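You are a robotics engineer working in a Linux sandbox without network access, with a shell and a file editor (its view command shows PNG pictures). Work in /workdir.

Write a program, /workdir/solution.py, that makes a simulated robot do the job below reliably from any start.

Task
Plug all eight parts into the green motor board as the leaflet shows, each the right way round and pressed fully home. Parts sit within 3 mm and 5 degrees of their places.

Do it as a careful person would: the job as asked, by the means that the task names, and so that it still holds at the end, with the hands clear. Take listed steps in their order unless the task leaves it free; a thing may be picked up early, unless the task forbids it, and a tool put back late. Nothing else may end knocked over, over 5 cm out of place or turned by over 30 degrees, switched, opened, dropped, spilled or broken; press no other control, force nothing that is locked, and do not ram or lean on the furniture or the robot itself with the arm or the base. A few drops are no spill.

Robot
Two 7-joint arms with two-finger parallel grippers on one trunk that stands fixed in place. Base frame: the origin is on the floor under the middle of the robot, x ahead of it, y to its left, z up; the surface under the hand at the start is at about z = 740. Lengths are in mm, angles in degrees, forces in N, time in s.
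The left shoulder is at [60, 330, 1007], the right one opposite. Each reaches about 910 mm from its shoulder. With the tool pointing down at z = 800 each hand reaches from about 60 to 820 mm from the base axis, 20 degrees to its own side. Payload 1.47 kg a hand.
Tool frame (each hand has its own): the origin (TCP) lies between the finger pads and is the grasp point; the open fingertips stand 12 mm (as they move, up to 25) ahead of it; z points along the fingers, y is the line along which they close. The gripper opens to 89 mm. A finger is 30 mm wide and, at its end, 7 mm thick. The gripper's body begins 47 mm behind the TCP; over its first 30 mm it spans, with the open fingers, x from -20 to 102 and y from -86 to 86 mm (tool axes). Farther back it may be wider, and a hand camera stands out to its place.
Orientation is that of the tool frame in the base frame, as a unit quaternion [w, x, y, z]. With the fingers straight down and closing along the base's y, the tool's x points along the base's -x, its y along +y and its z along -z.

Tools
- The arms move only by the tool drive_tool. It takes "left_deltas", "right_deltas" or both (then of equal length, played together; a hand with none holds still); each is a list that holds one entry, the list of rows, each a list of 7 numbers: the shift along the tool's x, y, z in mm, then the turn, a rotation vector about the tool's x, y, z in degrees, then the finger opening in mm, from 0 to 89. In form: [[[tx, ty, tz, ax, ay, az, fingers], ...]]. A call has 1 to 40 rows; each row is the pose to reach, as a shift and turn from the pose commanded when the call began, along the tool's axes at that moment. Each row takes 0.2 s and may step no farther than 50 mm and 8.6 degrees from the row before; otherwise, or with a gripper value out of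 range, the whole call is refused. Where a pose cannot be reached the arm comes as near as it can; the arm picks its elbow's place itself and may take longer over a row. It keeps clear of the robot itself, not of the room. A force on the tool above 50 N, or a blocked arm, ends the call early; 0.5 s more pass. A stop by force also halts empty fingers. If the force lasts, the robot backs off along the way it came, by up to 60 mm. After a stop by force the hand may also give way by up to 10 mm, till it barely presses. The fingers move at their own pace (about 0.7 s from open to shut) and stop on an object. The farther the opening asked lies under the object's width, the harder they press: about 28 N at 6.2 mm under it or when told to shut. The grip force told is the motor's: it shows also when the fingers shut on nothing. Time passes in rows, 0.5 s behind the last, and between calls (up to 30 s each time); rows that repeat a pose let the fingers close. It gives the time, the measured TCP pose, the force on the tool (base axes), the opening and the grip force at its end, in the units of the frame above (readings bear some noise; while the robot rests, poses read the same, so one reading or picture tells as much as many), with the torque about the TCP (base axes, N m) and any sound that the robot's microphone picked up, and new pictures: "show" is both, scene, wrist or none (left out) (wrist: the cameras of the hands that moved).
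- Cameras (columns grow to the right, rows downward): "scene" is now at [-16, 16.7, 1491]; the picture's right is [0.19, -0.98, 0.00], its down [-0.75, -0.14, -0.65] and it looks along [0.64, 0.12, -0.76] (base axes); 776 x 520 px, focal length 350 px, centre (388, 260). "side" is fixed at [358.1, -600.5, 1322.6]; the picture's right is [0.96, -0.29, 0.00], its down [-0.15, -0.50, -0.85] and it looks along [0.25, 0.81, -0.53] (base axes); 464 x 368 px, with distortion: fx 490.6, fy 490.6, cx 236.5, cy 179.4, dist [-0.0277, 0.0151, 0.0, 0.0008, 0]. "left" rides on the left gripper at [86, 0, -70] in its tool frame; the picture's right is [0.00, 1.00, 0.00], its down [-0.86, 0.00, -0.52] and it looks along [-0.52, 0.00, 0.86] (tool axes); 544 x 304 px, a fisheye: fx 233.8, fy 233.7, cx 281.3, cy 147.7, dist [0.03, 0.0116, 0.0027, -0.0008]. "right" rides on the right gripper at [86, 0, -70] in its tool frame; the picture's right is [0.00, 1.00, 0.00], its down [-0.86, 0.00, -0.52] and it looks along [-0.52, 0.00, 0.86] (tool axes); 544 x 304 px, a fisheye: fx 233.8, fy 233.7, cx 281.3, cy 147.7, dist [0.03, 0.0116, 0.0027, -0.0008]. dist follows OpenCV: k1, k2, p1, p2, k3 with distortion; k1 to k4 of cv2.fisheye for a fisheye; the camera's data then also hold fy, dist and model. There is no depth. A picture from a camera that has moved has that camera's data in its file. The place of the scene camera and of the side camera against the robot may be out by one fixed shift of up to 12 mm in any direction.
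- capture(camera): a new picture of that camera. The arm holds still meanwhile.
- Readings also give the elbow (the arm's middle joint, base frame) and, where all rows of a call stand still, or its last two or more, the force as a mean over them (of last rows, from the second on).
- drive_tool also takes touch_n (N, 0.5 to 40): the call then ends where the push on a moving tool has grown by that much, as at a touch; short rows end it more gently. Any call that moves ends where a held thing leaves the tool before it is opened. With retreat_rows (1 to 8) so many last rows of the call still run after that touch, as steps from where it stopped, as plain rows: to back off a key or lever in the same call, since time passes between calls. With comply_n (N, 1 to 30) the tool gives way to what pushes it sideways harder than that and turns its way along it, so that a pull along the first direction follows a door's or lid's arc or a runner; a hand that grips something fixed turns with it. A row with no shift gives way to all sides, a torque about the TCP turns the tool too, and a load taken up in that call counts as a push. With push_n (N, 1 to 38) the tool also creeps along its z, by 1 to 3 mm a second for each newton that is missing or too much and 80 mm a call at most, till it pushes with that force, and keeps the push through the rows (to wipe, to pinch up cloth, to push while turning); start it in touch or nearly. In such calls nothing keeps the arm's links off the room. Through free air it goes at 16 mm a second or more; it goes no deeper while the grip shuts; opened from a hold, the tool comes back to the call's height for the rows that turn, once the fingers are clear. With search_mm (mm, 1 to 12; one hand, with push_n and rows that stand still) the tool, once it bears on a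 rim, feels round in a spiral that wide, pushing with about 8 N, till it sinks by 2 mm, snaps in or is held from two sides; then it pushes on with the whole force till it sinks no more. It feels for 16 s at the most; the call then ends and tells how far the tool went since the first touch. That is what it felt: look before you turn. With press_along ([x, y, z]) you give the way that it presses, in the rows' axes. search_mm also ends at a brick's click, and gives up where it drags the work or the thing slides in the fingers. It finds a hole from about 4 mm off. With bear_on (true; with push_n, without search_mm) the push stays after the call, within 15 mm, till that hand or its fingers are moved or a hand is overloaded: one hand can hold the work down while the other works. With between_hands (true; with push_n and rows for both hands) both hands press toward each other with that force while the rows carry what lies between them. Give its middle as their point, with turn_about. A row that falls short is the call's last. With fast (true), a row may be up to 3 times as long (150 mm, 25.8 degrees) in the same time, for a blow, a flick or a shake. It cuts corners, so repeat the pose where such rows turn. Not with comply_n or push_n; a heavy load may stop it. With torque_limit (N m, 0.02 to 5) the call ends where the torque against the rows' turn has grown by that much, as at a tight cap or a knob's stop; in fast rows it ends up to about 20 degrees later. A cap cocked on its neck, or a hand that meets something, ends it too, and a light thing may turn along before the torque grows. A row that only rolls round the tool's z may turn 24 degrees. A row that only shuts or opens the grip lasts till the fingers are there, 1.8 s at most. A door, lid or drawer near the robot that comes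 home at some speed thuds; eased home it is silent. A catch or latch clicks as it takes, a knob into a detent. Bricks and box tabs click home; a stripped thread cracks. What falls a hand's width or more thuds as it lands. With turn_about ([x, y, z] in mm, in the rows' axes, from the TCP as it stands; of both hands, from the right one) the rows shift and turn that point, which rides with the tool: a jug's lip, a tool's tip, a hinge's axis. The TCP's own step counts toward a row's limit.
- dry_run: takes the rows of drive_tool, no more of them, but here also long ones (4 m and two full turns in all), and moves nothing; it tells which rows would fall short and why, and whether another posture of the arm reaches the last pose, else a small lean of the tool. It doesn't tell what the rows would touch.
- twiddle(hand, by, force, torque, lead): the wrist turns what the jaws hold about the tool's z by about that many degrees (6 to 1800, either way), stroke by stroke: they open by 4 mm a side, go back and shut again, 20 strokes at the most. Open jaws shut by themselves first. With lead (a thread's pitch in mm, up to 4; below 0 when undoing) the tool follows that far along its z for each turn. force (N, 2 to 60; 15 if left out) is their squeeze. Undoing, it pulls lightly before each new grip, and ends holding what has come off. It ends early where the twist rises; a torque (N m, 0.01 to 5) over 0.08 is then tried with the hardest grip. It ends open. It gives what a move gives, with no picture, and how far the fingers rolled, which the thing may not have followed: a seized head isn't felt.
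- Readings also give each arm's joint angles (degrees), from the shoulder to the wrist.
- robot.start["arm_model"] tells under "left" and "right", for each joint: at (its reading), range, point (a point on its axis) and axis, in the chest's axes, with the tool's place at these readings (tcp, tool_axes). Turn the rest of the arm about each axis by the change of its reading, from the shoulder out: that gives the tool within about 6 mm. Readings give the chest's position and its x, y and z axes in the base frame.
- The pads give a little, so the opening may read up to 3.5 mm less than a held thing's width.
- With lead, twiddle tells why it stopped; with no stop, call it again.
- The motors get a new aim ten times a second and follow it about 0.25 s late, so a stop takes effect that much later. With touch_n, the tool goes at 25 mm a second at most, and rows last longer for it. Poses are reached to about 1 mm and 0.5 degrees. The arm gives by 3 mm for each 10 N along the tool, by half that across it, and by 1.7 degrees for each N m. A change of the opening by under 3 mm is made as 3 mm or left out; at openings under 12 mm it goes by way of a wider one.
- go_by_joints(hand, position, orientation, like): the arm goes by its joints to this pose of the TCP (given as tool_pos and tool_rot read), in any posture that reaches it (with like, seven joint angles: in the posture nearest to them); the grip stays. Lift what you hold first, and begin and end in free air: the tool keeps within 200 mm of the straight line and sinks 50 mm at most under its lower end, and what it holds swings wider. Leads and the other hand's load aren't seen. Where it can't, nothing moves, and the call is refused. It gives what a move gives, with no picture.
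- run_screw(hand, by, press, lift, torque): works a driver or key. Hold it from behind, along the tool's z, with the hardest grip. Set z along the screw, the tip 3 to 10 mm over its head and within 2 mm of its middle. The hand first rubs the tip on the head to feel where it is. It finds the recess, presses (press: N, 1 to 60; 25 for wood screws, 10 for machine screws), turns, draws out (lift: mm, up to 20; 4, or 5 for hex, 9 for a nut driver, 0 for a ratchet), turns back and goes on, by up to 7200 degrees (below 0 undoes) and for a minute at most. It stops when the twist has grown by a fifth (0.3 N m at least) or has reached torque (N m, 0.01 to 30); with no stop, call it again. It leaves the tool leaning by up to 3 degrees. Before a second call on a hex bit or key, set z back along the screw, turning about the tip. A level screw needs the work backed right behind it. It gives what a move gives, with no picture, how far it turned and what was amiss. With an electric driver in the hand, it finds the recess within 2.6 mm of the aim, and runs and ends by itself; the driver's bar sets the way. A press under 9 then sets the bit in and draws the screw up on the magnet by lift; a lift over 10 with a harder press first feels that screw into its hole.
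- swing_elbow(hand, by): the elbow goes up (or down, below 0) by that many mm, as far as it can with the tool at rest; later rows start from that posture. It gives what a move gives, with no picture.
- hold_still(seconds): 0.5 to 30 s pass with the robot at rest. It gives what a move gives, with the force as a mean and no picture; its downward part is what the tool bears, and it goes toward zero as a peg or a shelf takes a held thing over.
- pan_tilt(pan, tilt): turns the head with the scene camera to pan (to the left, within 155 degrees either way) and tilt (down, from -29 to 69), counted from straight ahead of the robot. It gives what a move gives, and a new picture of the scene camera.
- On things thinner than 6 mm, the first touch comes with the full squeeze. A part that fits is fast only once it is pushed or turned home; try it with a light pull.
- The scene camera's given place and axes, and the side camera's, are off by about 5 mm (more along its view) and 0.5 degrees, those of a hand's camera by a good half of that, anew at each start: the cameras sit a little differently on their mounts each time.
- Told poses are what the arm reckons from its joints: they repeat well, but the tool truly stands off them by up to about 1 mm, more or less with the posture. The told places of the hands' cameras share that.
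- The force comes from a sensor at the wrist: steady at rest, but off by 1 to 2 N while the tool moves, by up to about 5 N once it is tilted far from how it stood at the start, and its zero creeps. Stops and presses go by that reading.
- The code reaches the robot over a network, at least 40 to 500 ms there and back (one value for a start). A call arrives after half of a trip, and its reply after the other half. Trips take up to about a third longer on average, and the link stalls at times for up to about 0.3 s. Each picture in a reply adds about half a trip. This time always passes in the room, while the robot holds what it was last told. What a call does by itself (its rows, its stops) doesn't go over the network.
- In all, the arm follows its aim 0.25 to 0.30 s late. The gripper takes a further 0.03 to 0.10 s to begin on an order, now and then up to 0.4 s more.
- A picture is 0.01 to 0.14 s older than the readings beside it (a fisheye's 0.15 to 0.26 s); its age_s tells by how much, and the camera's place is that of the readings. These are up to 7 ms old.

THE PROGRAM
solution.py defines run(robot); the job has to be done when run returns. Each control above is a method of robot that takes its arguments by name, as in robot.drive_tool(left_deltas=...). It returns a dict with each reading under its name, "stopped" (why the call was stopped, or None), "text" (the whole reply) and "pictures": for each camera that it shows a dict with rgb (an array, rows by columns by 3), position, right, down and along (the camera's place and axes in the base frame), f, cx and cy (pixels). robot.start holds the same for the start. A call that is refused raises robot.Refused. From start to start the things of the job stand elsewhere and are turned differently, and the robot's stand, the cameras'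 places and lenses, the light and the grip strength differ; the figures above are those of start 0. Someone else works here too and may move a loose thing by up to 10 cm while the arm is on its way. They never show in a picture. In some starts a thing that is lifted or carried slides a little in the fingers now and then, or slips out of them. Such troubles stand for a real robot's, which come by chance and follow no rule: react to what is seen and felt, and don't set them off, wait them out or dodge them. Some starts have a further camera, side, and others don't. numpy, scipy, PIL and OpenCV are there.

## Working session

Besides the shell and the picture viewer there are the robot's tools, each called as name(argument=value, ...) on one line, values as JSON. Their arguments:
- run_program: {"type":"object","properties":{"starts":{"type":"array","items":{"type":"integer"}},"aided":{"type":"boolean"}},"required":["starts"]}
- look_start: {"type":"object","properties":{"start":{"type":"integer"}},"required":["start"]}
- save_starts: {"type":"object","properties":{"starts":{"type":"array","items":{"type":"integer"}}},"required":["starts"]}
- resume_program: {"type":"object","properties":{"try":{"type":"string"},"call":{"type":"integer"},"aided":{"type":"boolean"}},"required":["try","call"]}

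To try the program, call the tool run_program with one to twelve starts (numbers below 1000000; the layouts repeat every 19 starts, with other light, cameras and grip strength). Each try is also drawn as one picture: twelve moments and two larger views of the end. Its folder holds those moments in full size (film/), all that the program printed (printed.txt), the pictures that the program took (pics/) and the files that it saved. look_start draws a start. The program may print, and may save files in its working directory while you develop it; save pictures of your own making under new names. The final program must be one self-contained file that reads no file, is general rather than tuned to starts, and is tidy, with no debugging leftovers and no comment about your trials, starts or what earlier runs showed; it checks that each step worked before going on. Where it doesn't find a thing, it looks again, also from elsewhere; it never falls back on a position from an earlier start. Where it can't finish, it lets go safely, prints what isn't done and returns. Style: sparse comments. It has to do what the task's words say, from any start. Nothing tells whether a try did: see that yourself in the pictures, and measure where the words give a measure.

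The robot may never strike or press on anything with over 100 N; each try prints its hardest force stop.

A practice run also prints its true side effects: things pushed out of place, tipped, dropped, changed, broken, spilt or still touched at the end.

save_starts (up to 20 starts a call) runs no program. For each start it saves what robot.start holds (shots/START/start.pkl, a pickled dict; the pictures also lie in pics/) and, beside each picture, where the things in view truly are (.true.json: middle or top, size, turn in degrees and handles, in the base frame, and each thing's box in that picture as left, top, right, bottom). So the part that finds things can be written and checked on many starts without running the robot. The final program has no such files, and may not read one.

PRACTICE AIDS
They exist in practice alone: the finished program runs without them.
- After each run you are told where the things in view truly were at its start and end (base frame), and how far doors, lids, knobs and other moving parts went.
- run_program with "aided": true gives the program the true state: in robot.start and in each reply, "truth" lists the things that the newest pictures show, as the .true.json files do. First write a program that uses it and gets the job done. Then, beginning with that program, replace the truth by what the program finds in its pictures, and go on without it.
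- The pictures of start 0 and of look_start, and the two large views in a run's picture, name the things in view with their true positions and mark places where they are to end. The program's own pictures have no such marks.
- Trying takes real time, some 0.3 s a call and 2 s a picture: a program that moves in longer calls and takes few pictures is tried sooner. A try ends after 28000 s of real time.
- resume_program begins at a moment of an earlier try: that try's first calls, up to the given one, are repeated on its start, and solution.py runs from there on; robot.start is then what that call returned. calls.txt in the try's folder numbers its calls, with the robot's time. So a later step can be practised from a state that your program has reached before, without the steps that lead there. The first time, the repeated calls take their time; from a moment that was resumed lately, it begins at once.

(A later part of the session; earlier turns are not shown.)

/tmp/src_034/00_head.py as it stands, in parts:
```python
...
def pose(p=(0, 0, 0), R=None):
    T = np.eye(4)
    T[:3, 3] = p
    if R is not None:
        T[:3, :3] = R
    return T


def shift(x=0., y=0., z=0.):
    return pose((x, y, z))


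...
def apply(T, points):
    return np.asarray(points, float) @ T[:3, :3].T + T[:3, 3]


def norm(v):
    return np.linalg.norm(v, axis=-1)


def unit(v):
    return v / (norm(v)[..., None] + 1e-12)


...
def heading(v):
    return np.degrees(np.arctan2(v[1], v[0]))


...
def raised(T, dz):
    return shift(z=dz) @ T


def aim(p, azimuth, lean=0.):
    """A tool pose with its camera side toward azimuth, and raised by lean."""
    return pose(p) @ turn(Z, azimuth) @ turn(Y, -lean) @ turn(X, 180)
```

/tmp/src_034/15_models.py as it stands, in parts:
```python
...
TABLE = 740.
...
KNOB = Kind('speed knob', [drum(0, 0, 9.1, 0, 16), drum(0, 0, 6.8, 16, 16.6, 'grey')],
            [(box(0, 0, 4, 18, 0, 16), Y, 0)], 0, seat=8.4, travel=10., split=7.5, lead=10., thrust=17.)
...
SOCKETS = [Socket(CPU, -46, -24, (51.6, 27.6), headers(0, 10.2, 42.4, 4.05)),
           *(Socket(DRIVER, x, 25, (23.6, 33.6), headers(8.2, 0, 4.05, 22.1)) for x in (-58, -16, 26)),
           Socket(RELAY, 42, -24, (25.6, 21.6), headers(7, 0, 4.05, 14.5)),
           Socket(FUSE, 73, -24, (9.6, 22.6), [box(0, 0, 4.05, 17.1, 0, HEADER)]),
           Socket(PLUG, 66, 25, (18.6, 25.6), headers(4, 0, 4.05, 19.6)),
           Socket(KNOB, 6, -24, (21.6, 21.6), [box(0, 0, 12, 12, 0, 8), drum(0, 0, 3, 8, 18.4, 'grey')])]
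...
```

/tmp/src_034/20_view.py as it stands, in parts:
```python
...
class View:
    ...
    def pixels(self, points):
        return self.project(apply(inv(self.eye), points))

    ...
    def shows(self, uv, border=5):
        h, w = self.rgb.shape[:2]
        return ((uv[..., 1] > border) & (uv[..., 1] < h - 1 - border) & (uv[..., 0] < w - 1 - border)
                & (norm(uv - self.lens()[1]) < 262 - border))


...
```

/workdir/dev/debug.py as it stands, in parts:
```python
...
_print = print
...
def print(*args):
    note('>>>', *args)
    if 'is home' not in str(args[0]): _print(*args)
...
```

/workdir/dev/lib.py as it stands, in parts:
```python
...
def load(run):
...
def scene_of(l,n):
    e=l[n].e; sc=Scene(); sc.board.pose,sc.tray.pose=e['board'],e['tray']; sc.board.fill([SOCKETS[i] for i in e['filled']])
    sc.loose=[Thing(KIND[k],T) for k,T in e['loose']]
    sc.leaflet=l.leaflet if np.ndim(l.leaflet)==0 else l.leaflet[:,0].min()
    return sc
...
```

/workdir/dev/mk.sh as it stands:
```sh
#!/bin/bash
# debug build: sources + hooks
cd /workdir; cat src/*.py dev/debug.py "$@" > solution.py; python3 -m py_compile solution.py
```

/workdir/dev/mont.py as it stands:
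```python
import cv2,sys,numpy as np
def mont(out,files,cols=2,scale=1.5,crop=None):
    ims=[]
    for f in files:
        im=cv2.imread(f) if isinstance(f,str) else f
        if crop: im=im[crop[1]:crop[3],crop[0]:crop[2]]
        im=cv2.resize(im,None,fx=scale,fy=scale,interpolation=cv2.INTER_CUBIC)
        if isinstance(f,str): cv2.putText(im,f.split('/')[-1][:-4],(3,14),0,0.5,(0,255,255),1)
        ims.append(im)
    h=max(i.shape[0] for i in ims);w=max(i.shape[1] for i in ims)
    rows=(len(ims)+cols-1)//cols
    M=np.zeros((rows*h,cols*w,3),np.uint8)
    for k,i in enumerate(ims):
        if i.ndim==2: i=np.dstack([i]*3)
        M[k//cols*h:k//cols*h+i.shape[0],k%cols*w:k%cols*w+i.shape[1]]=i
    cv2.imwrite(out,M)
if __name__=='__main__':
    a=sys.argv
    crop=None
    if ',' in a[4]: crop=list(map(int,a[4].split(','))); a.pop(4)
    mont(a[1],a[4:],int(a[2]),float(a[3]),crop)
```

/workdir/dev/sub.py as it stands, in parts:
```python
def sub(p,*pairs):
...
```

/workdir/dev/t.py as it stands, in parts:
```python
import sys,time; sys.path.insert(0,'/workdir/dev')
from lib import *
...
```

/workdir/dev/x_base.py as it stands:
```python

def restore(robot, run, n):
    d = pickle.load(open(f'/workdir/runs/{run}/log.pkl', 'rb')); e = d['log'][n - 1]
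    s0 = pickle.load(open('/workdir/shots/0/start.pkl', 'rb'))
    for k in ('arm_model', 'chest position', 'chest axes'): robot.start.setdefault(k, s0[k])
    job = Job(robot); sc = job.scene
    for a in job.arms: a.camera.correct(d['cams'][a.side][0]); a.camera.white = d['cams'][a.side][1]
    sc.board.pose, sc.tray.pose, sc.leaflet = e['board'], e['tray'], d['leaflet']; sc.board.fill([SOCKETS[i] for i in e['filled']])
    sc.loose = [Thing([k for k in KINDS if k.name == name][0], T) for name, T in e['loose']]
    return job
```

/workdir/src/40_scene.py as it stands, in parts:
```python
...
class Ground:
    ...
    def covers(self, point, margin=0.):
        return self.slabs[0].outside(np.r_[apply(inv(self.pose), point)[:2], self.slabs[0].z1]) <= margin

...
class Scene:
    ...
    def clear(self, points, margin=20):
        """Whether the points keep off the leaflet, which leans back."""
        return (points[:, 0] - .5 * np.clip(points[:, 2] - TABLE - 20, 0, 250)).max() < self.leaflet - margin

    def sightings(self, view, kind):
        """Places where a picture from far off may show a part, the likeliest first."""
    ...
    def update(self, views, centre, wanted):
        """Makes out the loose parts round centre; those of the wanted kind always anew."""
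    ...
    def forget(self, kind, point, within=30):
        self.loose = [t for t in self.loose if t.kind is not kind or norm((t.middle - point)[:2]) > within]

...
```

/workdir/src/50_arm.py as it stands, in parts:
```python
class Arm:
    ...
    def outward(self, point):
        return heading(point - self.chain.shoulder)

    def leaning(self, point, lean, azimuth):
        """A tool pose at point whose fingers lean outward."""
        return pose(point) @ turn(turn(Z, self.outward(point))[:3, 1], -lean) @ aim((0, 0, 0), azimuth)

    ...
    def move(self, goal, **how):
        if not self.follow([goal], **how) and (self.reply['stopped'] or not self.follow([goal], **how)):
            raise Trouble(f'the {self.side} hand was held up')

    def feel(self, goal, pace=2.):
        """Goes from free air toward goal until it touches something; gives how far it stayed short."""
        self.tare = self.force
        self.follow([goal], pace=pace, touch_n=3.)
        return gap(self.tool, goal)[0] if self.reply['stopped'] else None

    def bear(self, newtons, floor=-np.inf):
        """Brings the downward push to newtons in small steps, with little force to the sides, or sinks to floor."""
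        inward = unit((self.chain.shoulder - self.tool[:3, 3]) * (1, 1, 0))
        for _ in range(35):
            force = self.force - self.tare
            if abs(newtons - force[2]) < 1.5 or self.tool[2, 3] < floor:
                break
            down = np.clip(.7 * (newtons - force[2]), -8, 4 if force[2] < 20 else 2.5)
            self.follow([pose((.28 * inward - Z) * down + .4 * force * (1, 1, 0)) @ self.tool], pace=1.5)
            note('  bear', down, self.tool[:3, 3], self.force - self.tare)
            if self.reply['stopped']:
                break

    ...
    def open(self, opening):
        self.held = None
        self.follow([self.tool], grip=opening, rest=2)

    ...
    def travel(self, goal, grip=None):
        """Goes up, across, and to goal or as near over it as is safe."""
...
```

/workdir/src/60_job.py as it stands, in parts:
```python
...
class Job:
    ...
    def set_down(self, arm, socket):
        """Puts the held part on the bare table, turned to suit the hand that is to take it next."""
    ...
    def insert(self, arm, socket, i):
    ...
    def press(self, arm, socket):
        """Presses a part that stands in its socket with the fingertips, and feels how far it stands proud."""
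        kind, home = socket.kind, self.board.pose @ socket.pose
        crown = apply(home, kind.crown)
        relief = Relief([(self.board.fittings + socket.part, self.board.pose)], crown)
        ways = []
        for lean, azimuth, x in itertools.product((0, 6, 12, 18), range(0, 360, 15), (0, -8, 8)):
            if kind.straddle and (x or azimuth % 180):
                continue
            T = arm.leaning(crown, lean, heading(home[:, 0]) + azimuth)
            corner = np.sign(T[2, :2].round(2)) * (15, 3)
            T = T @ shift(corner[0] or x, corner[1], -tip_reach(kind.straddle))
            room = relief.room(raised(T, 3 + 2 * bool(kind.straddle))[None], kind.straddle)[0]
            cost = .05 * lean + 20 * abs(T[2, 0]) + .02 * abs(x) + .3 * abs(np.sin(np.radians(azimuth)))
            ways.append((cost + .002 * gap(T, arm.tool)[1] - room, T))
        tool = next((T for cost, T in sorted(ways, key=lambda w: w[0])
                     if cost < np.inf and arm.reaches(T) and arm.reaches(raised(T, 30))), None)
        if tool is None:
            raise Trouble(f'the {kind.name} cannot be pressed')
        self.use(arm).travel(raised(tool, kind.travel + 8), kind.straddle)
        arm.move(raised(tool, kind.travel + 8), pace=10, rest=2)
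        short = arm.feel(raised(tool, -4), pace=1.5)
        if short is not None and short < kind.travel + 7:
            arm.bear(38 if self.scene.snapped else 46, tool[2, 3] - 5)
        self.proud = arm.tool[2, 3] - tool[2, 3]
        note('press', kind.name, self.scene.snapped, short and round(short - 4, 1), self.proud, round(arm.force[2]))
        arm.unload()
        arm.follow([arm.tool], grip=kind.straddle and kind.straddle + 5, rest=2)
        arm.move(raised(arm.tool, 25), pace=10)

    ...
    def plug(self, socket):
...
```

```bash
cd /workdir; export OMP_NUM_THREADS=1 OPENBLAS_NUM_THREADS=1; cat > dev/t2.py <<'E'
import sys; sys.path.insert(0,'/workdir/dev')
from sub import sub
sub('50_arm.py',
('''        """Brings the downward push to newtons in small steps, with little force to the sides, or sinks to floor."""
        inward = unit((self.chain.shoulder - self.tool[:3, 3]) * (1, 1, 0))
''','''        """Brings the downward push to newtons in small steps, unless the hand sinks to floor or slides aside."""
        inward, start = unit((self.chain.shoulder - self.tool[:3, 3]) * (1, 1, 0)), self.tool
'''),
("""            if abs(newtons - force[2]) < 1.5 or self.tool[2, 3] < floor:
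""","""            slides = newtons > force[2] and norm((self.tool - start)[:2, 3]) > 6
            if abs(newtons - force[2]) < 1.5 or self.tool[2, 3] < floor or slides:
"""))
sub('60_job.py',
('''"""Presses a part that stands in its socket with the fingertips, and feels how far it stands proud."""''',
 '''"""Feels how far a part stands proud in its socket, and presses it with the fingertips unless it is home."""'''),
("""        short = arm.feel(raised(tool, -4), pace=1.5)
        if short is not None and short < kind.travel + 7:
            arm.bear(38 if self.scene.snapped else 46, tool[2, 3] - 5)
""","""        touched = arm.feel(raised(tool, -4), pace=1.5) is not None
        high = arm.tool[2, 3] - tool[2, 3]
        if touched and high < kind.travel + 3 and (high > 1.5 or not self.scene.snapped):
            arm.bear(30 if self.scene.snapped else 46, tool[2, 3] - 5)
"""),
("short and round(short - 4, 1), self.proud","touched and high, self.proud"))
E
python3 dev/t2.py; grep -v bear runs/036_start105/notes.txt | sed -n '1,/1: the proc/p' | cut -c1-170;  grep -v bear runs/036_start107/notes.txt | sed -n '/4: the motor/,/relay slipped/p' | cut -c1-170; grep -v bear runs/036_start102/notes.txt | sed -n '/4: the motor/,/does not go/p' | cut -c1-170
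```

```text
  0   0 jump left [390. 200. 895.] [  78.  -24.  -59.  122.  -22.   73. -151.]
  6   2 jump left [370. 470. 940.] [ 22. -17.  -1. 147.  -0.  50.  22.]
  7   2 jump right [ 390. -200.  895.] [  81.  -31.  -47.  121.  -23.   82. -139.]
 13   4 jump right [ 370. -470.  940.] [ 21. -17.   0. 147.   0.  50.  21.]
 28  10 examine left processor module ([647.4  18.3 762.8] 0.45 0.95)
 28  10 plans ((1.41 left insert) (0.56 left set_down) (-inf right insert) (0.56 right set_down))
 30  11 pick [ 0.   0.3 -0.5 -0.3 -0.1  0.5] 0.83 0.76
 33  11 grasp 23.80 24.00 None [-0.2 -0.2  0.2  0.3  0.2  0.2]
 34  12 hold [-0.2 -0.1] 0.72 184 free [-0.2 -0.1  0.   0.4  0.9 -0.1] 0.68 24.00
 35  12 lift [ 0.  -0.3 -0.5]
 38  13 hold [-0.2  0.1] 0.75 192 free [ 0.2  0.1 -0.   0.4  0.2  0.1] 0.77 24.00
 40  14 hold [-0.1  0.1] 0.72 186 free [ 0.1  0.1 -0.   0.3  0.3  0.2] 0.73 24.00
 42  14 touch [ 0.3 -0.2  0.5]
 48  14 seat processor module False 24
 54  15 hold [-0.1  0. ] 0.77 198 free [ 0.1  0.  -0.   0.2  0.3  0.1] 0.80 24.00
 54  15 foot [-0.1 -0.1 -0.4]
 55  15 lift [-0.3  0.1 -0.1]
 57  16 hold [-0.1  0.1] 0.76 195 free [ 0.1  0.1 -0.  -0.   0.2  0.1] 0.76 24.00
 59  16 touch [1.3 0.2 0.7]
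 66  16 seat processor module False 26
 71  17 hold [2.  0.1] 0.44 112 free [-1.4  0.1  0.   0.3  6.6 -0. ] 0.72 24.00
 71  17 foot False
 72  17 lift [-0.5 -0.3  0.1]
 72  17 >>> Trying again: the processor module does not go into its socket.
 73  17 lift [ 0.2  0.1 -0.1]
 86  20 examine left processor module ([542.1 180.1 750.9] 0.08 0.95)
 86  20 plans ((1.17 left insert) (0.55 left set_down) (-inf right insert) (0.55 right set_down))
 88  21 pick [ 0.4  0.3  0.4  0.  -0.4  0.2] 0.95 0.76
 91  21 grasp 23.80 24.00 None [ 0.   0.3  0.3 -0.  -0.   0.4]
 92  22 hold [-0.3  0.1] 0.54 139 free [-0.2  0.2  0.  -1.2  0.9  0.1] 0.57 24.00
 93  22 lift [-0.2  0.  -0.5]
 96  23 hold [-0.2 -0.1] 0.74 191 free [ 0.1 -0.   0.  -0.3  0.6  0.1] 0.76 24.00
 98  24 hold [-0.2 -0. ] 0.70 180 free [ 0.1  0.   0.  -0.6  0.5  0. ] 0.75 24.00
100  24 touch [ 0.9 -0.1  1.8]
107  24 seat processor module False 26
112  25 hold [-0.1 -0.1] 0.73 188 free [ 0.1 -0.1  0.   0.4  0.6 -0.1] 0.73 24.00
112  25 foot [ 0.2 -0.1 -1.7]
127  25 SOUND heard: snap
132  25 STOP stopped in row 2 (left hand): the arm was blocked; the commanded pose is now the measured one
132  25 press processor module True 4.50 1.34 4
133  25 STOP stopped in row 1 (left hand): the held thing left the tool; the commanded pose is now the measured one
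142  28 misfit processor module [-0.3  0.  -0.2  0.3  0.2  0. ] 1.17
142  28 >>> 1: the processor module is home.
313  52 >>> 4: the motor driver is home.
313  52 plans ((1.88 left insert) (1.01 left set_down) (-inf right insert) (1.01 right set_down))
319  55 examine left relay ([596.3 -26.7 769.6] 0.79 1.12)
319  55 plans ((1.88 left insert) (1.01 left set_down))
321  56 pick [ 0.3  0.1 -0.1 -0.   0.4  0.2] 1.00 0.89
324  56 grasp 17.60 18.10 None [-0.2 -0.1  0.3 -0.1 -0.1 -0.3]
325  57 hold [ 0. -0.] 0.84 123 free [ 0.1  0.   0.  -0.3  2.1 -0. ] 0.99 18.10
326  57 lift [ 0.  -0.1 -0.3]
329  58 hold [ 0. -0.] 0.79 116 free [ 0.  -0.   0.  -0.2  2.2 -0. ] 0.88 18.10
331  59 hold [ 0.1 -0. ] 0.71 104 free [ 0.  -0.1  0.   0.2  2.3 -0.1] 0.86 18.10
333  59 touch [ 0.4 -0.7  0.8]
338  59 seat relay False 25
341  60 hold [ 0.1 -0. ] 0.70 103 free [ 0.  -0.   0.   0.1  2.5 -0.1] 0.86 18.10
341  60 foot [ 0.6 -0.3 -1.1]
346  60 press relay False None -4.87 0
354  63 misfit relay [ -0.5   2.9   2.4 -10.8   0.    0.1] -0.29
360  66 examine left relay ([631.9 211.8 768.9] 103.00 1.21)
360  66 plans ((-inf left insert) (-0.20 left set_down) (0.43 left pass_over) (-inf right insert) (-0.20 right set_down))
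362  67 pick [ 0.3  0.2  0.6 -0.   0.1  0.1] 0.97 0.92
365  67 grasp 21.60 22.00 None [ 0.4  0.   0.2  0.  -0.   0.3]
366  68 hold [-0.2 -0.1] 0.64 84 free [ 0.1 -0.   0.  -1.  -5.   0. ] 0.61 22.00
367  68 lift [ 0.  -0.1 -0.1]
373  69 hold [-4.7  0.5] 0.58 73 free [3.  0.8 0.  1.4 6.  0.2] 0.73 22.00
379  72 pass [ 0.  -0.8  0.3 -0.9  7.4 -1.2] 0.89 374
382  72 grasp 17.60 18.10 None [-0.1  0.  -0.4  0.1  0.1  0.2]
385  72 STOP stopped in row 4 (right hand): the held thing left the tool; the commanded pose is now the measured one
385  72 SOUND heard: thud
385  72 >>> Trying again: the relay slipped out.
256  48 >>> 4: the motor driver is home.
256  48 plans ((-inf left insert) (-0.20 left set_down) (1.27 left pass_over) (-inf right insert) (-0.20 right set_down) (1.52 right pass_over))
257  48 jump left [370. 470. 940.] [-142.   42.  126.  142.  -35.   70.    6.]
264  51 examine right relay ([599.2  65.4 761.2] 91.06 1.08)
264  51 plans ((-inf right insert) (-0.20 right set_down) (1.59 right pass_over))
266  52 pick [ 0.4 -0.4 -0.1 -0.5 -0.5  0.2] 1.00 0.77
269  52 grasp 21.60 21.90 None [-0.2  0.2  0.   0.2 -0.1 -0. ]
270  53 hold [-0.3  0.1] 0.77 102 free [-0.3  0.3  0.  -3.6 -0.1  0. ] 0.85 21.90
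271  53 lift [ 0.4  0.  -0.1]
277  54 hold [ 0.1 -0.5] 0.84 102 free [-0.1 -0.6  0.   2.3 -0.4 -0. ] 0.79 21.90
283  57 pass [ 1.3 -0.7 -0.9 -0.  -2.1 -3.2] 0.90 390
287  57 grasp 17.60 18.10 None [ 0.1  0.2 -0.2 -0.1 -0.2  0.1]
293  58 hold [-0.1  0. ] 0.93 136 free [-0.2  0.1  0.  -0.5 -1.4 -0. ] 0.94 18.10
295  59 hold [-4.4  0.2] 0.76 113 free [ 1.6  0.6  0.  -1.8 -4.3 -0.2] 0.74 18.10
297  60 hold [ 0.2 -0.1] 0.76 111 free [-0.3  0.5  0.  -3.  -0.7  0.1] 0.75 18.10
301  60 touch [ 0.2 -0.2 -2.5]
303  61 hold [-0.2 -0. ] 0.60 88 free [-1.   0.7 -0.  -2.7 -3.6 -0.1] 0.67 18.10
306  61 touch [-0.2 -0.1 -1.1]
312  61 seat relay False 25
316  62 hold [-0.8 -0.1] 0.73 108 free [-0.7  0.4  0.  -2.7 -4.7 -0. ] 0.74 18.10
316  62 foot [ 2.6 -1.  -3.1]
317  62 lift [ 0.5  0.  -0.1]
317  62 >>> Trying again: the relay does not go into its socket.
```

```bash
cd /workdir; python3 - <<'E'
import glob,re,collections,numpy as np
rows=collections.defaultdict(list)
for f in sorted(glob.glob('runs/02[2-9]*/notes.txt')+glob.glob('runs/03*/notes.txt')):
    L=[l for l in open(f) if ' bear ' not in l]
    for i,l in enumerate(L):
        m=re.search(r'seat ([a-z ]+) False',l)
        if not m: continue
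        t=[x for x in L[max(0,i-3):i] if 'touch [' in x][-1]; t=np.array(re.search(r'\[(.*)\]',t)[1].split(),float)
        foot=None; out=None
        for x in L[i+1:i+9]:
            if 'foot [' in x and foot is None: foot=np.array(re.search(r'\[(.*)\]',x)[1].split(),float)
            if ' lift ' in x and out is None: out='L%d'%float(re.search(r'\[(.*)\]',x)[1].split()[2])
            if ' press ' in x: out=(out or '')+('+' if 'True' in x else 'FAIL'); break
            if 'touch' in x or '>>>' in x: break
        if foot is not None: rows[m[1]].append((round(foot[2]-np.clip(t[2],-1,.8),1),t[2],foot[2],round(np.hypot(*foot[:2]),1),out))
for k,v in rows.items():
    print(k); print('  ',' '.join('%.1f(%.1f,%.1f,r%.1f)%s'%x for x in sorted(v,reverse=True)))
E
```

```text
processor module
   1.3(-0.0,1.3,r0.4)L0 0.6(1.9,1.4,r1.0)L0 0.6(1.3,1.4,r1.6)L0 0.5(1.6,1.3,r0.9)L0 0.5(1.2,1.3,r0.4)L0 0.3(0.5,0.8,r1.7)L0 -0.9(0.5,-0.4,r0.1)L0 -1.2(0.6,-0.6,r0.7)L0 -1.8(0.4,-1.4,r0.8)+ -1.8(-0.1,-1.9,r0.5)+ -2.0(0.8,-1.2,r1.5)+ -2.1(2.4,-1.3,r0.8)+ -2.3(2.3,-1.5,r0.5)+ -2.4(1.4,-1.6,r0.5)+ -2.5(1.8,-1.7,r0.2)+ -2.6(1.8,-1.8,r0.2)+ -2.7(2.3,-1.9,r0.4)+ -2.8(1.4,-2.0,r0.5)+ -2.8(0.4,-2.4,r0.2)+ -2.9(1.3,-2.1,r0.3)+ -2.9(1.0,-2.1,r0.4)+ -3.0(1.0,-2.2,r0.4)+ -3.1(0.2,-2.9,r0.5)+ -3.2(1.1,-2.4,r0.3)+ -3.3(1.2,-2.5,r0.2)+ -3.3(0.9,-2.5,r0.4)+ -3.3(0.5,-2.8,r0.2)+ -3.5(1.1,-2.7,r0.3)+ -3.5(1.0,-2.7,r0.6)+ -3.5(0.6,-2.9,r0.4)+ -3.5(0.4,-3.1,r0.8)+ -3.5(0.2,-3.3,r0.8)+ -3.5(0.2,-3.3,r0.4)+ -3.6(1.2,-2.8,r0.4)+ -3.6(0.6,-3.0,r0.9)+ -3.6(0.2,-3.4,r0.3)+ -3.7(1.1,-2.9,r0.5)+ -3.7(1.0,-2.9,r0.7)+ -3.9(1.2,-3.1,r0.7)+ -4.0(0.4,-3.6,r0.1)+ -4.3(2.7,-3.5,r1.5)+ -5.0(-0.3,-5.3,r1.1)+ -5.6(1.6,-4.8,r0.4)+
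speed knob
   -5.2(-7.4,-6.2,r0.4)+ -5.7(-8.1,-6.7,r1.0)+ -5.8(-8.2,-6.8,r0.4)+ -6.2(-7.2,-7.2,r0.4)+ -6.5(-8.0,-7.5,r0.9)+ -6.6(-5.9,-7.6,r0.3)+ -6.7(-7.8,-7.7,r0.2)+ -6.8(-7.8,-7.8,r0.3)+ -6.8(-8.0,-7.8,r0.4)+ -6.8(-8.0,-7.8,r0.4)+ -6.8(-8.0,-7.8,r0.3)+ -6.8(-8.2,-7.8,r0.2)+ -6.8(-8.5,-7.8,r0.6)+ -6.9(1.1,-6.1,r0.6)+ -7.0(-7.6,-8.0,r0.2)+ -7.0(-7.9,-8.0,r0.3)+ -7.0(-8.2,-8.0,r0.1)+ -7.1(-8.1,-8.1,r0.3)+ -7.2(-8.3,-8.2,r0.6)+ -7.2(-8.3,-8.2,r0.2)+ -7.3(-8.2,-8.3,r0.3)+ -7.3(-8.3,-8.3,r0.3)+ -7.4(-8.3,-8.4,r0.2)+ -7.4(-8.4,-8.4,r0.3)+ -7.4(-8.5,-8.4,r0.1)+ -7.9(0.7,-7.2,r0.3)+ -7.9(-0.1,-8.0,r0.4)+ -8.0(1.9,-7.2,r0.5)+ -8.1(1.0,-7.3,r0.1)+ -8.1(0.7,-7.4,r0.4)+ -8.2(0.2,-8.0,r0.7)+ -8.3(1.3,-7.5,r0.2)+ -8.4(1.0,-7.6,r0.3)+ -8.4(0.5,-7.9,r0.4)+ -8.5(1.1,-7.7,r0.1)+ -8.6(-0.1,-8.7,r1.3)+ -8.7(0.5,-8.2,r0.5)+ -8.8(1.0,-8.0,r0.5)+ -8.8(0.8,-8.0,r0.3)+ -8.8(0.7,-8.1,r0.9)+ -8.8(0.7,-8.1,r0.1)+ -8.8(0.4,-8.4,r0.9)+ -8.9(1.2,-8.1,r0.3)+ -8.9(0.9,-8.1,r0.5)+ -8.9(0.4,-8.5,r0.7)+ -9.0(1.0,-8.2,r1.4)+ -9.0(0.7,-8.3,r0.7)+ -9.1(0.9,-8.3,r0.6)+
relay
   1.2(2.0,2.0,r1.6)L0 -0.6(0.3,-0.3,r0.5)L0 -0.7(2.4,0.1,r0.3)L0 -1.9(0.8,-1.1,r0.7)FAIL -2.1(2.7,-1.3,r2.6)L0 -2.1(-1.1,-3.1,r2.8)L0 -2.2(1.1,-1.4,r0.1)+ -2.4(1.5,-1.6,r0.7)+ -2.5(1.7,-1.7,r0.7)+ -2.5(1.6,-1.7,r1.6)+ -2.7(1.6,-1.9,r0.4)+ -2.7(1.1,-1.9,r0.5)+ -2.7(0.8,-1.9,r0.4)+ -2.7(0.6,-2.1,r0.4)+ -2.8(2.4,-2.0,r0.5)+ -2.8(1.7,-2.0,r0.2)+ -2.9(2.2,-2.1,r0.3)+ -2.9(1.6,-2.1,r0.8)+ -3.0(1.7,-2.2,r0.1)+ -3.0(1.5,-2.2,r0.6)+ -3.0(0.3,-2.7,r0.6)+ -3.1(1.1,-2.3,r0.4)+ -3.2(1.4,-2.4,r0.7)+ -3.2(1.3,-2.4,r1.0)+ -3.2(0.9,-2.4,r0.2)+ -3.2(0.6,-2.6,r0.5)+ -3.3(2.2,-2.5,r0.6)+ -3.3(1.0,-2.5,r1.0)+ -3.3(0.5,-2.8,r0.1)+ -3.4(0.9,-2.6,r0.1)+ -3.4(0.5,-2.9,r0.3)+ -3.5(1.3,-2.7,r0.4)+ -3.5(1.0,-2.7,r1.0)+ -3.5(0.6,-2.9,r0.3)+ -3.6(1.8,-2.8,r0.7)+ -3.6(1.2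,-2.8,r0.5)+ -3.7(1.9,-2.9,r0.2)+ -3.7(1.4,-2.9,r0.4)+ -3.7(1.4,-2.9,r0.4)+ -3.7(1.2,-2.9,r0.1)+ -3.7(0.8,-2.9,r0.5)+ -3.7(0.8,-2.9,r0.3)+ -3.8(0.9,-3.0,r1.0)+ -3.8(0.7,-3.1,r0.8)+ -4.1(1.1,-3.3,r0.1)+ -4.4(1.3,-3.6,r0.4)+ -4.4(0.9,-3.6,r1.3)+
terminal plug
   0.8(1.5,1.6,r1.9)L0 -0.1(0.4,0.3,r2.6)L0 -0.2(0.8,0.6,r3.2)L0 -0.2(0.5,0.3,r1.5)L0 -0.5(-1.1,-1.5,r2.5)L0 -3.0(-0.2,-3.2,r0.2)+ -3.6(0.4,-3.2,r0.4)+ -3.8(1.5,-3.0,r0.9)+ -3.8(0.6,-3.2,r0.6)+ -4.8(0.5,-4.3,r0.4)+
motor driver
   0.0(2.0,0.8,r0.8)L0 0.0(0.6,0.6,r0.4)L0 0.0(-0.8,-0.8,r0.7)L0 -0.2(1.3,0.6,r0.8)L0 -0.2(-1.0,-1.2,r0.9)L0 -0.7(1.2,0.1,r1.8)L0 -1.2(1.1,-0.4,r2.1)L0 -1.8(2.0,-1.0,r2.3)FAIL -1.9(0.4,-1.5,r0.3)+ -2.7(0.4,-2.3,r0.8)+ -3.0(2.2,-2.2,r1.2)FAIL -3.5(0.3,-3.2,r0.6)+ -3.5(0.1,-3.4,r0.7)+ -3.6(0.8,-2.8,r3.8)FAIL -3.6(0.2,-3.4,r0.7)+ -3.9(1.3,-3.1,r0.3)+ -4.5(0.9,-3.7,r0.4)+ -6.9(1.3,-6.1,r3.4)L0
```

```bash
cd /workdir; export OMP_NUM_THREADS=1 OPENBLAS_NUM_THREADS=1; cat > dev/t.py <<'E'
import sys,time,glob; sys.path.insert(0,'/workdir/dev')
from lib import *
# far views of parts that lie off the tray
for d in sorted(glob.glob('runs/0[123]*/log.pkl')):
    run=d.split('/')[1]
    try: l=load(run); l.log[0]['loose']
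    except Exception as e: continue
    seen=collections.Counter()
    for n in range(5,l.n+1):
        e=l.log[n-1]
        if e['tool'][2,3]<930 or e['held'] or e['board'] is None or e['tray'] is None or not e['truth']: continue
        scene=scene_of(l,n)
        for t in e['truth']:
            if t['name'] not in KIND: continue
            c=np.array(t['centre']); kind=KIND[t['name']]
            if scene.tray.covers(c) or any(norm(apply(scene.board.pose@s.pose,kind.middle)-c)<12 for s in SOCKETS if s.kind is kind): continue
            if all(s in scene.board.filled for s in SOCKETS if s.kind is kind) or c[2]<700: continue
            v=l[n]; uv=v.pixels(c)
            if not(v.shows(uv,12) and v.clear[int(uv[1])-5:int(uv[1])+6,int(uv[0])-5:int(uv[0])+6].all()): continue
            seen[kind]+=1
            if seen[kind]>3: continue
            scene=scene_of(l,n); scene.forget(kind,np.zeros(3),np.inf)
            ps=scene.sightings(v,kind)
            print(run,n,kind.name,c,t['tilt'],'board' if scene.board.covers(c) else 'table','rank',next((i for i,p in enumerate(ps) if norm((p-c)[:2])<20),None),len(ps),flush=True)
E
timeout 570 python3 dev/t.py
```

```text
016_start17 90 terminal plug [590. 108. 751.] 90 table rank 0 2
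016_start17 91 terminal plug [590. 108. 751.] 90 table rank 0 2
016_start17 94 terminal plug [590. 108. 751.] 90 table rank 0 2
016_start8 93 terminal plug [489. -14. 752.] 74 table rank 0 3
016_start8 95 terminal plug [489. -14. 752.] 74 table rank 0 1
016_start8 96 terminal plug [489. -14. 752.] 74 table rank 0 1
020_start2 27 motor driver [422. -80. 751.] 0 table rank 2 3
020_start2 61 motor driver [422. -80. 751.] 0 table rank 0 1
020_start2 63 motor driver [422. -80. 751.] 0 table rank 0 2
021_start10 27 motor driver [ 409. -162.  751.] 0 table rank 1 4
021_start5 27 motor driver [ 369. -129.  751.] 180 table rank 0 3
021_start5 39 motor driver [ 311. -242.  751.] 180 table rank 0 3
021_start5 48 motor driver [567. 138. 751.] 180 table rank 0 3
021_start6 89 fuse [501. 121. 742.] 86 table rank 0 1
021_start7 58 relay [427. -30. 860.] 44 table rank None 1
022_start1 119 terminal plug [ 503. -228.  747.] 90 table rank 0 1
022_start34 85 terminal plug [429.  35. 857.] 43 table rank None 3
022_start35 64 relay [610.  63. 749.] 90 table rank 0 1
026_start26 55 relay [427. -29. 859.] 44 table rank None 15
026_start29 98 relay [530. 154. 751.] 90 table rank 0 2
026_start29 109 relay [426. -30. 860.] 44 table rank None 1
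028_start64 58 relay [427. -30. 860.] 44 table rank None 1
033_start87 68 motor driver [534. -28. 749.] 105 table rank 0 1
033_start87 80 motor driver [ 586. -172.  749.] 105 table rank 0 1
034_start78 51 motor driver [708. 196. 749.] 105 table rank 0 1
034_start78 55 motor driver [708. 196. 749.] 105 table rank 0 1
034_start78 56 motor driver [708. 196. 749.] 105 table rank 0 1
034_start81 56 motor driver [ 520. -219.  751.] 0 table rank 0 1
034_start81 57 motor driver [ 520. -219.  751.] 0 table rank 0 1
```

```bash
cd /workdir; grep -h "slipped out" runs/0[123]*/notes.txt | sed 's/.*>>> //' | sort | uniq -c; grep "examine.*speed knob" runs/0[123]*/notes.txt | awk '{t=$(NF-1); if (t+0>20) print}' | cut -c1-150 | head -20; cat dev/slips.py | head -30
```

```text
      4 Trying again: the fuse slipped out.
     16 Trying again: the motor driver slipped out.
      3 Trying again: the processor module slipped out.
     10 Trying again: the relay slipped out.
      6 Trying again: the terminal plug slipped out.
from lib import *
import re
for run in sys.argv[1:]:
    run=os.path.basename(run.rstrip('/'))
    try: notes=open(f'runs/{run}/notes.txt').read().split('\n')
    except FileNotFoundError: continue
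    if not any('slipped out' in n for n in notes): continue
    d=pickle.load(open(f'runs/{run}/log.pkl','rb'))['log']
    moves=open(f'runs/{run}/moves.txt').read().split('\n')
    st=pickle.load(open(glob.glob('shots/*/start.pkl')[0],'rb')) if glob.glob('shots/*/start.pkl') else None
    for i,n in enumerate(notes):
        m=re.match(r'\s*(\d+)\s+(\d+) >>> Trying again: the (.*) slipped out',n)
        if not m: continue
        call,pic,name=int(m[1]),int(m[2]),m[3]
        mv=[x for x in moves if re.match(r'\s*%d '%call,x)][0]
        side='left' if mv.split()[1]=='l' else 'right'
        q=np.array(re.search(r' q \[(.*?)\]',mv)[1].split(),float)
        T=Chain(st,side).forward(q)[0]
        g=[x for x in notes[:i] if ' grasp ' in x][-1].split()[3]
        nxt=[x for x in notes[i:] if 'examine' in x and name in x and 'None' not in x]
        found=np.array(re.search(r'\(\[(.*?)\]',nxt[0])[1].split(),float) if nxt else None
        print(run,call,side,name,'w',g,'at',T[:3,3].round(),'tilt',round(angle(T[:3,2],-Z)),'found',found,None if found is None else round(norm((found-T[:3,3])[:2])),'|',mv[:75])
```

```bash
cd /workdir; cat > dev/x_knob.py <<'E'

_insert = Job.insert
_modes = ['upright', 'lying', 'upside']
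def _ins(self, arm, socket, i):
    if not _modes: return _insert(self, arm, socket, i)
    mode = _modes.pop(0); _print('test:', mode)
    if mode == 'upright':
        self.set_down(arm, socket)
    else:
        T = arm.leaning((470, 20, TABLE + 45), 35 if mode == 'lying' else 0, heading(arm.tool[:, 0]))
        arm.travel(T); arm.move(T if mode == 'lying' else raised(T, 25)); arm.open(50); arm.move(arm.tool @ shift(z=-40))
    self.scene.hint = None
Job.insert = _ins
def _work(self):
    job = restore(self.robot, '036_start107', 129)
    self.__dict__.update(job.__dict__)
    _print(self.plug(SOCKETS[7]))
Job.work = _work
E
dev/mk.sh dev/x_base.py dev/x_knob.py
```

```text
(no output)
```

resume_program(try="036_start107", call=653, aided=true)

```text
start 107: the program ran to its end; ended at 1665 s after 150 calls; force stops 1, the hardest at 50 N; side effects: none; picture: runs/037_start107/film.png
truly, at the start (base frame, mm): motor board middle [636.0, 172.0, 759.0], turned 100.0 degrees; processor module middle [544.0, -42.0, 762.0], turned -87.0 degrees; motor driver middle [650.0, -37.0, 763.0], turned -176.0 degrees; motor driver middle [652.0, -78.0, 763.0], turned -87.0 degrees; motor driver middle [655.0, -133.0, 763.0], turned -87.0 degrees; relay middle [596.0, -26.0, 767.0], turned -87.0 degrees; fuse middle [604.0, -108.0, 754.0], turned -49.0 degrees; terminal plug middle [602.0, -136.0, 762.0], turned -87.0 degrees; speed knob middle [554.0, -111.0, 760.0], turned 174.0 degrees; module board middle [594.0, -82.0, 749.0], turned -87.0 degrees
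truly, at the end (base frame, mm): motor board middle [636.0, 172.0, 759.0], turned 100.0 degrees; processor module middle [668.0, 130.0, 770.0], turned 100.0 degrees; motor driver middle [621.0, 110.0, 771.0], turned 100.0 degrees; motor driver middle [614.0, 152.0, 771.0], turned 100.0 degrees; motor driver middle [607.0, 193.0, 771.0], turned 100.0 degrees; relay middle [653.0, 217.0, 775.0], turned 100.0 degrees; fuse middle [647.0, 248.0, 770.0], turned 99.0 degrees; terminal plug middle [600.0, 233.0, 771.0], turned -80.0 degrees; speed knob middle [659.0, 182.0, 775.0], turned 163.0 degrees
test: upright
test: lying
test: upside
seat speed knob False 18
True
All eight parts are home.
filled 8 calls 150 pics 36 cpu 42
```

```bash
cd /workdir; grep -v "bear" runs/037_start107/notes.txt | cut -c1-170
```

```text
 10   4 examine left speed knob None
 16   7 examine left speed knob ([531.  -33.7 760.4] 0.12 0.58)
 16   7 plans ((1.77 left _ins) (0.88 left set_down) (0.33 right _ins) (0.88 right set_down))
 18   8 pick [-0.3  0.1 -0.4  0.1 -0.   2. ] 0.88 0.36
 22   8 grasp 18.00 17.70 None [-0.1  0.1 -0.1  0.1  0.1  0.4]
 23   9     true-in-hand [-0.1 -0.5 -0.9] tilt 0 0
 23   9 hold [-0.1 -0.1] 0.70 80 free [-0.  -0.1  0.   2.1  2.9 -0. ] 0.76 17.70
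 24   9 lift [ 0.   0.1 -0.2]
 42  13 examine left speed knob ([420.  -32.7 748.5] 0.06 0.59)
 42  13 plans ((1.77 left _ins) (0.88 left set_down) (0.33 right _ins) (0.88 right set_down))
 44  14 pick [-0.   0.2 -0.4  0.2  0.1  1. ] 0.94 0.82
 48  14 grasp 18.00 17.70 None [-0.3 -0.1 -0.3  0.3  0.4  0.3]
 49  15     true-in-hand [-0.2 -0.6 -0.8] tilt 0 0
 49  15 hold [ 0.1 -0. ] 0.74 92 free [ 0.1 -0.1  0.   1.7  2.7 -0. ] 0.77 17.70
 50  15 lift [-0.3 -0.2 -0.2]
 57  15 jump left [370. 470. 940.] [-131.   54.  121.  141.  -45.   79.   15.]
 67  19 examine left speed knob ([488.2   6.7 748.4] 0.13 0.77)
 67  19 plans ((1.52 left _ins) (0.75 left set_down) (0.29 right _ins) (0.88 right set_down))
 69  20 pick [-0.1  0.2 -0.4  0.1  0.1  1.1] 0.89 0.70
 73  20 grasp 18.00 18.10 None [-0.3  0.   0.4 -0.2 -0.  -0. ]
 74  21     true-in-hand [-0.1  0.1 -0.8] tilt 0 0
 74  21 hold [-0.1 -0.1] 0.65 80 free [-0.1 -0.1  0.   0.3  3.5 -0. ] 0.72 18.10
 75  21 lift [ 0.3  0.  -0.1]
 81  21 jump left [370. 470. 940.] [-49. -26.  22. 145.  11.  60. -34.]
 91  25 examine left speed knob None
 97  28 examine left speed knob ([468.5  18.  748.3] 0.11 0.84)
 97  28 plans ((1.52 left _ins) (0.76 left set_down) (0.33 right _ins) (0.87 right set_down))
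 99  29 pick [ 0.1  0.5 -0.4  0.1  0.   1.7] 0.93 0.76
102  29 grasp 18.00 18.10 None [ 0.5  0.   0.1  0.   0.  -0.3]
103  30     true-in-hand [-0.  -0.6 -1. ] tilt 0 0
103  30 hold [-0.2 -0. ] 0.69 86 free [-0.2 -0.   0.  -0.3  2.5 -0. ] 0.76 18.10
104  30 lift [ 0.  -0.1  0. ]
107  31     true-in-hand [-0.4  0.1 -0.8] tilt 1 1
107  31 hold [0.2 0.2] 0.65 73 free [ 0.   0.2  0.  -2.5 10.  -0. ] 0.58 17.70
109  32     true-in-hand [-0.1  0.1 -0.7] tilt 0 0
109  32 hold [0.4 0.1] 0.66 75 free [-0.2  0.   0.  -1.5  9.1 -0. ] 0.66 17.70
111  32 touch [0.1 0.  0.9]
116  32 seat speed knob False 18
119  33     true-in-hand [-0.  -0.4 -0.5] tilt 1 1
119  33 hold [0.5 0.1] 0.40 50 free [ 0.1  0.3  0.  -4.1 10.7  0. ] 0.41 17.70
119  33 foot [-0.5 -0.3 -8.2]
128  33 SOUND heard: snap
136  33 press speed knob True 1.79 -0.11 47
149  36 misfit speed knob [-0.   0.2  0.6  0.1  0.6  0.2] 0.82
150  36 >>> All eight parts are home.
```

```bash
cd /workdir; cat > dev/x_knob.py <<'E'

_insert = Job.insert
_modes = ['lying', 'lying2']
def _ins(self, arm, socket, i):
    if not _modes: return _insert(self, arm, socket, i)
    mode = _modes.pop(0); _print('test:', mode)
    p = np.array((440, 40, TABLE + 28 + (0 if mode == 'lying' else 45)))
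    T = aim(p, arm.outward(p), 70 if mode == 'lying' else 75)
    arm.travel(T); arm.move(T, pace=10); arm.open(50); arm.move(raised(arm.tool, 70))
    self.scene.hint = None
Job.insert = _ins
def _work(self):
    job = restore(self.robot, '036_start107', 129)
    self.__dict__.update(job.__dict__)
    _print(self.plug(SOCKETS[7]))
Job.work = _work
E
dev/mk.sh dev/x_base.py dev/x_knob.py
```

```text
(no output)
```

resume_program(try="036_start107", call=653, aided=true)

```text
start 107: the program ran to its end; ended at 1737 s after 179 calls; force stops 0; side effects: none; picture: runs/038_start107/film.png
truly, at the start (base frame, mm): motor board middle [636.0, 172.0, 759.0], turned 100.0 degrees; processor module middle [544.0, -42.0, 762.0], turned -87.0 degrees; motor driver middle [650.0, -37.0, 763.0], turned -176.0 degrees; motor driver middle [652.0, -78.0, 763.0], turned -87.0 degrees; motor driver middle [655.0, -133.0, 763.0], turned -87.0 degrees; relay middle [596.0, -26.0, 767.0], turned -87.0 degrees; fuse middle [604.0, -108.0, 754.0], turned -49.0 degrees; terminal plug middle [602.0, -136.0, 762.0], turned -87.0 degrees; speed knob middle [554.0, -111.0, 760.0], turned 174.0 degrees; module board middle [594.0, -82.0, 749.0], turned -87.0 degrees
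truly, at the end (base frame, mm): motor board middle [636.0, 172.0, 759.0], turned 100.0 degrees; processor module middle [668.0, 130.0, 770.0], turned 100.0 degrees; motor driver middle [621.0, 110.0, 771.0], turned 100.0 degrees; motor driver middle [614.0, 152.0, 771.0], turned 100.0 degrees; motor driver middle [607.0, 193.0, 771.0], turned 100.0 degrees; relay middle [653.0, 217.0, 775.0], turned 100.0 degrees; fuse middle [647.0, 248.0, 770.0], turned 99.0 degrees; terminal plug middle [600.0, 233.0, 771.0], turned -80.0 degrees; speed knob middle [659.0, 182.0, 775.0], turned -118.0 degrees
test: lying
Trying again: a pose is out of the left hand's reach.
Trying again: the speed knob is no longer where it was.
test: lying2
Trying again: a pose is out of the left hand's reach.
seat speed knob False 18
True
All eight parts are home.
filled 8 calls 179 pics 52 cpu 54
```

```bash
cd /workdir; grep -v "bear" $(ls -d runs/*_start107 | tail -1)/notes.txt | cut -c1-170
```

```text
 10   4 examine left speed knob None
 16   7 examine left speed knob ([531.  -33.8 760.8] 0.06 0.58)
 16   7 plans ((1.78 left _ins) (0.88 left set_down) (0.26 right _ins) (0.88 right set_down))
 18   8 pick [ 0.  -0.  -0.5  0.1  0.  -1.4] 0.88 0.32
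 21   8 grasp 18.00 17.70 None [-0.   0.  -0.1 -0.   0.   0.1]
 22   9     true-in-hand [-0.5 -0.6 -0.6] tilt 0 0
 22   9 hold [-0. -0.] 0.72 89 free [-0.  -0.   0.   0.6  3.2 -0. ] 0.76 17.70
 23   9 lift [ 0.1 -0.2  0.1]
 24   9 >>> Trying again: a pose is out of the left hand's reach.
 25   9 lift [ 0.  -0.3 -0.1]
 37  12 examine left speed knob None
 45  16 examine left speed knob None
 51  19 examine left speed knob None
 57  22 examine left speed knob None
 58  22 jump left [370. 470. 940.] [-140.   45.  124.  142.  -38.   71.    8.]
 68  26 examine left speed knob None
 69  26 jump left [370. 470. 940.] [-58. -28.  31. 144.  16.  61. -38.]
 83  32 examine left speed knob ([610.  198.8 776. ] 89.97 0.32)
 83  32 plans ((-inf left _ins) (-0.20 left set_down) (-inf right _ins) (-0.68 right set_down))
 89  35 examine left speed knob None
 89  35 >>> Trying again: the speed knob is no longer where it was.
 92  35 jump left [370. 470. 940.] [-66. -30.  37. 144.  20.  62. -42.]
103  39 examine left speed knob ([420.3 -32.5 748.8] 0.06 0.68)
103  39 plans ((1.77 left _ins) (0.88 left set_down) (0.33 right _ins) (0.88 right set_down))
105  40 pick [ 0.1 -0.3 -0.5  0.2  0.1  0.8] 0.89 0.78
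109  40 grasp 18.00 17.70 None [-0.6 -0.2 -0.2  0.2  0.1  0.2]
110  41     true-in-hand [-0.8 -0.7 -0.6] tilt 0 0
110  41 hold [-0.  -0.2] 0.68 77 free [-0.  -0.3  0.   2.6  3.   0. ] 0.73 17.70
111  41 lift [ 0.  -0.1  0.3]
112  41 >>> Trying again: a pose is out of the left hand's reach.
113  41 lift [-0.3 -0.1  0.3]
125  44 examine left speed knob ([419.4 -30.  748.2] 0.17 0.72)
125  44 plans ((1.52 left _ins) (0.76 left set_down) (0.32 right _ins) (0.88 right set_down))
127  45 pick [-0.2 -0.  -0.3  0.2  0.1  1.1] 0.93 0.83
130  45 grasp 18.00 18.10 None [ 0.4  0.1  0.4  0.2  0.1 -0. ]
131  46     true-in-hand [-0.2  0.2 -1. ] tilt 0 0
131  46 hold [-0.3 -0. ] 0.79 98 free [-0.3  0.   0.   0.3  1.5 -0. ] 0.79 18.10
132  46 lift [-0.3 -0.1 -0.4]
135  47     true-in-hand [ 0.2  0.  -0.2] tilt 1 0
135  47 hold [0.  0.1] 0.60 75 free [ 0.2  0.2  0.  -3.  10.4  0. ] 0.55 18.10
137  48     true-in-hand [-0.1  0.5  0.1] tilt 0 0
137  48 hold [0.3 0. ] 0.66 82 free [-0.1  0.   0.  -0.7 10.1 -0. ] 0.60 18.10
139  48 touch [ 0.5 -0.1  0.7]
144  48 seat speed knob False 18
147  49     true-in-hand [-0.2 -0.2 -0.1] tilt 1 0
147  49 hold [0.3 0.1] 0.62 77 free [ 0.   0.2  0.  -2.7 10.6  0. ] 0.60 18.10
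147  49 foot [ 0.4  0.4 -8.1]
156  49 SOUND heard: snap
164  49 press speed knob True 1.75 0.05 46
178  52 misfit speed knob [-0.   0.1  1.1  0.1 -0.8 -7.7] 0.89
179  52 >>> All eight parts are home.
```

```bash
cd /workdir; export OMP_NUM_THREADS=1 OPENBLAS_NUM_THREADS=1; python3 dev/show.py 038_start107,12,knob 038_start107,39,knob 038_start107,44,knob 037_start107,13,knob; cat > dev/t.py <<'E'
import sys,time,glob; sys.path.insert(0,'/workdir/dev')
from lib import *
l=load('038_start107')
for n in range(9,40):
    v=l[n]; t=[np.array(t['centre']) for t in v.truth if 'knob' in t['name']]
    print(n,v.side,v.tool[:3,3].round(),t, [p[:2].round().tolist() for p in scene_of(l,n).sightings(v,KNOB)] if v.far else '')
E
python3 dev/t.py
```

```text
{'name': 'speed knob', 'centre': [420.0, -32.0, 748.0], 'size': [18.0, 18.0, 17.0], 'yaw': 176.0, 'tilt': 0, 'foot_top_z': [740.0, 757.0]} [416.83 -34.02 763.93]
9 left [531. -34. 782.] [array([531., -33., 761.])] 
10 left [410. -38. 822.] [array([420., -32., 748.])] 
11 left [399. -12. 814.] [array([420., -32., 748.])] 
12 left [425. -22. 810.] [array([420., -32., 748.])] 
13 left [442.  61. 954.] [array([420., -32., 748.])] [[604.0, 129.0], [596.0, 105.0], [587.0, 146.0], [424.0, -23.0]]
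14 left [597. 121. 831.] [array([420., -32., 748.])] 
15 left [577. 140. 825.] [array([420., -32., 748.])] 
16 left [605. 140. 832.] [array([420., -32., 748.])] 
17 left [598. 116. 827.] [array([420., -32., 748.])] 
18 left [570. 117. 820.] [array([420., -32., 748.])] 
19 left [590.  96. 827.] [array([420., -32., 748.])] 
20 left [416. -29. 813.] [array([420., -32., 748.])] 
21 left [403.  -3. 814.] [array([420., -32., 748.])] 
22 left [430. -13. 815.] [array([420., -32., 748.])] 
23 right [561. -70. 953.] [array([420., -32., 748.])] [[421.0, -34.0], [645.0, 79.0]]
24 left [639.  72. 821.] [array([420., -32., 748.])] 
25 left [618.  90. 814.] [array([420., -32., 748.])] 
26 left [647.  91. 821.] [array([420., -32., 748.])] 
27 right [ 421. -181.  953.] [array([420., -32., 748.])] [[420.0, -35.0]]
28 left [243.  -1. 955.] [array([420., -32., 748.])] [[407.0, -29.0]]
29 left [620.  60. 955.] [array([420., -32., 748.])] [[669.0, 192.0]]
30 left [660. 191. 810.] [array([420., -32., 748.])] 
31 left [637. 207. 814.] [array([420., -32., 748.])] 
32 left [664. 212. 810.] [array([420., -32., 748.])] 
33 left [610. 210. 830.] [array([420., -32., 748.])] 
34 left [582. 206. 824.] [array([420., -32., 748.])] 
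35 left [605. 189. 830.] [array([420., -32., 748.])] 
36 right [560. -70. 954.] [array([420., -32., 748.])] [[420.0, -33.0], [647.0, 93.0]]
37 left [410. -38. 809.] [array([420., -32., 748.])] 
38 left [400. -12. 814.] [array([420., -32., 748.])] 
39 left [426. -24. 809.] [array([420., -32., 748.])] Traceback (most recent call last):
  File "/workdir/dev/show.py", line 12, in <module>
    print('seeds',[b.round() for e in sc.evidence(vs) for b in e.blobs(kind) if norm(b-pt)<70])
                                                               ~~~~~~~^^^^^^
TypeError: Evidence.blobs() missing 1 required positional argument: 'region'
```

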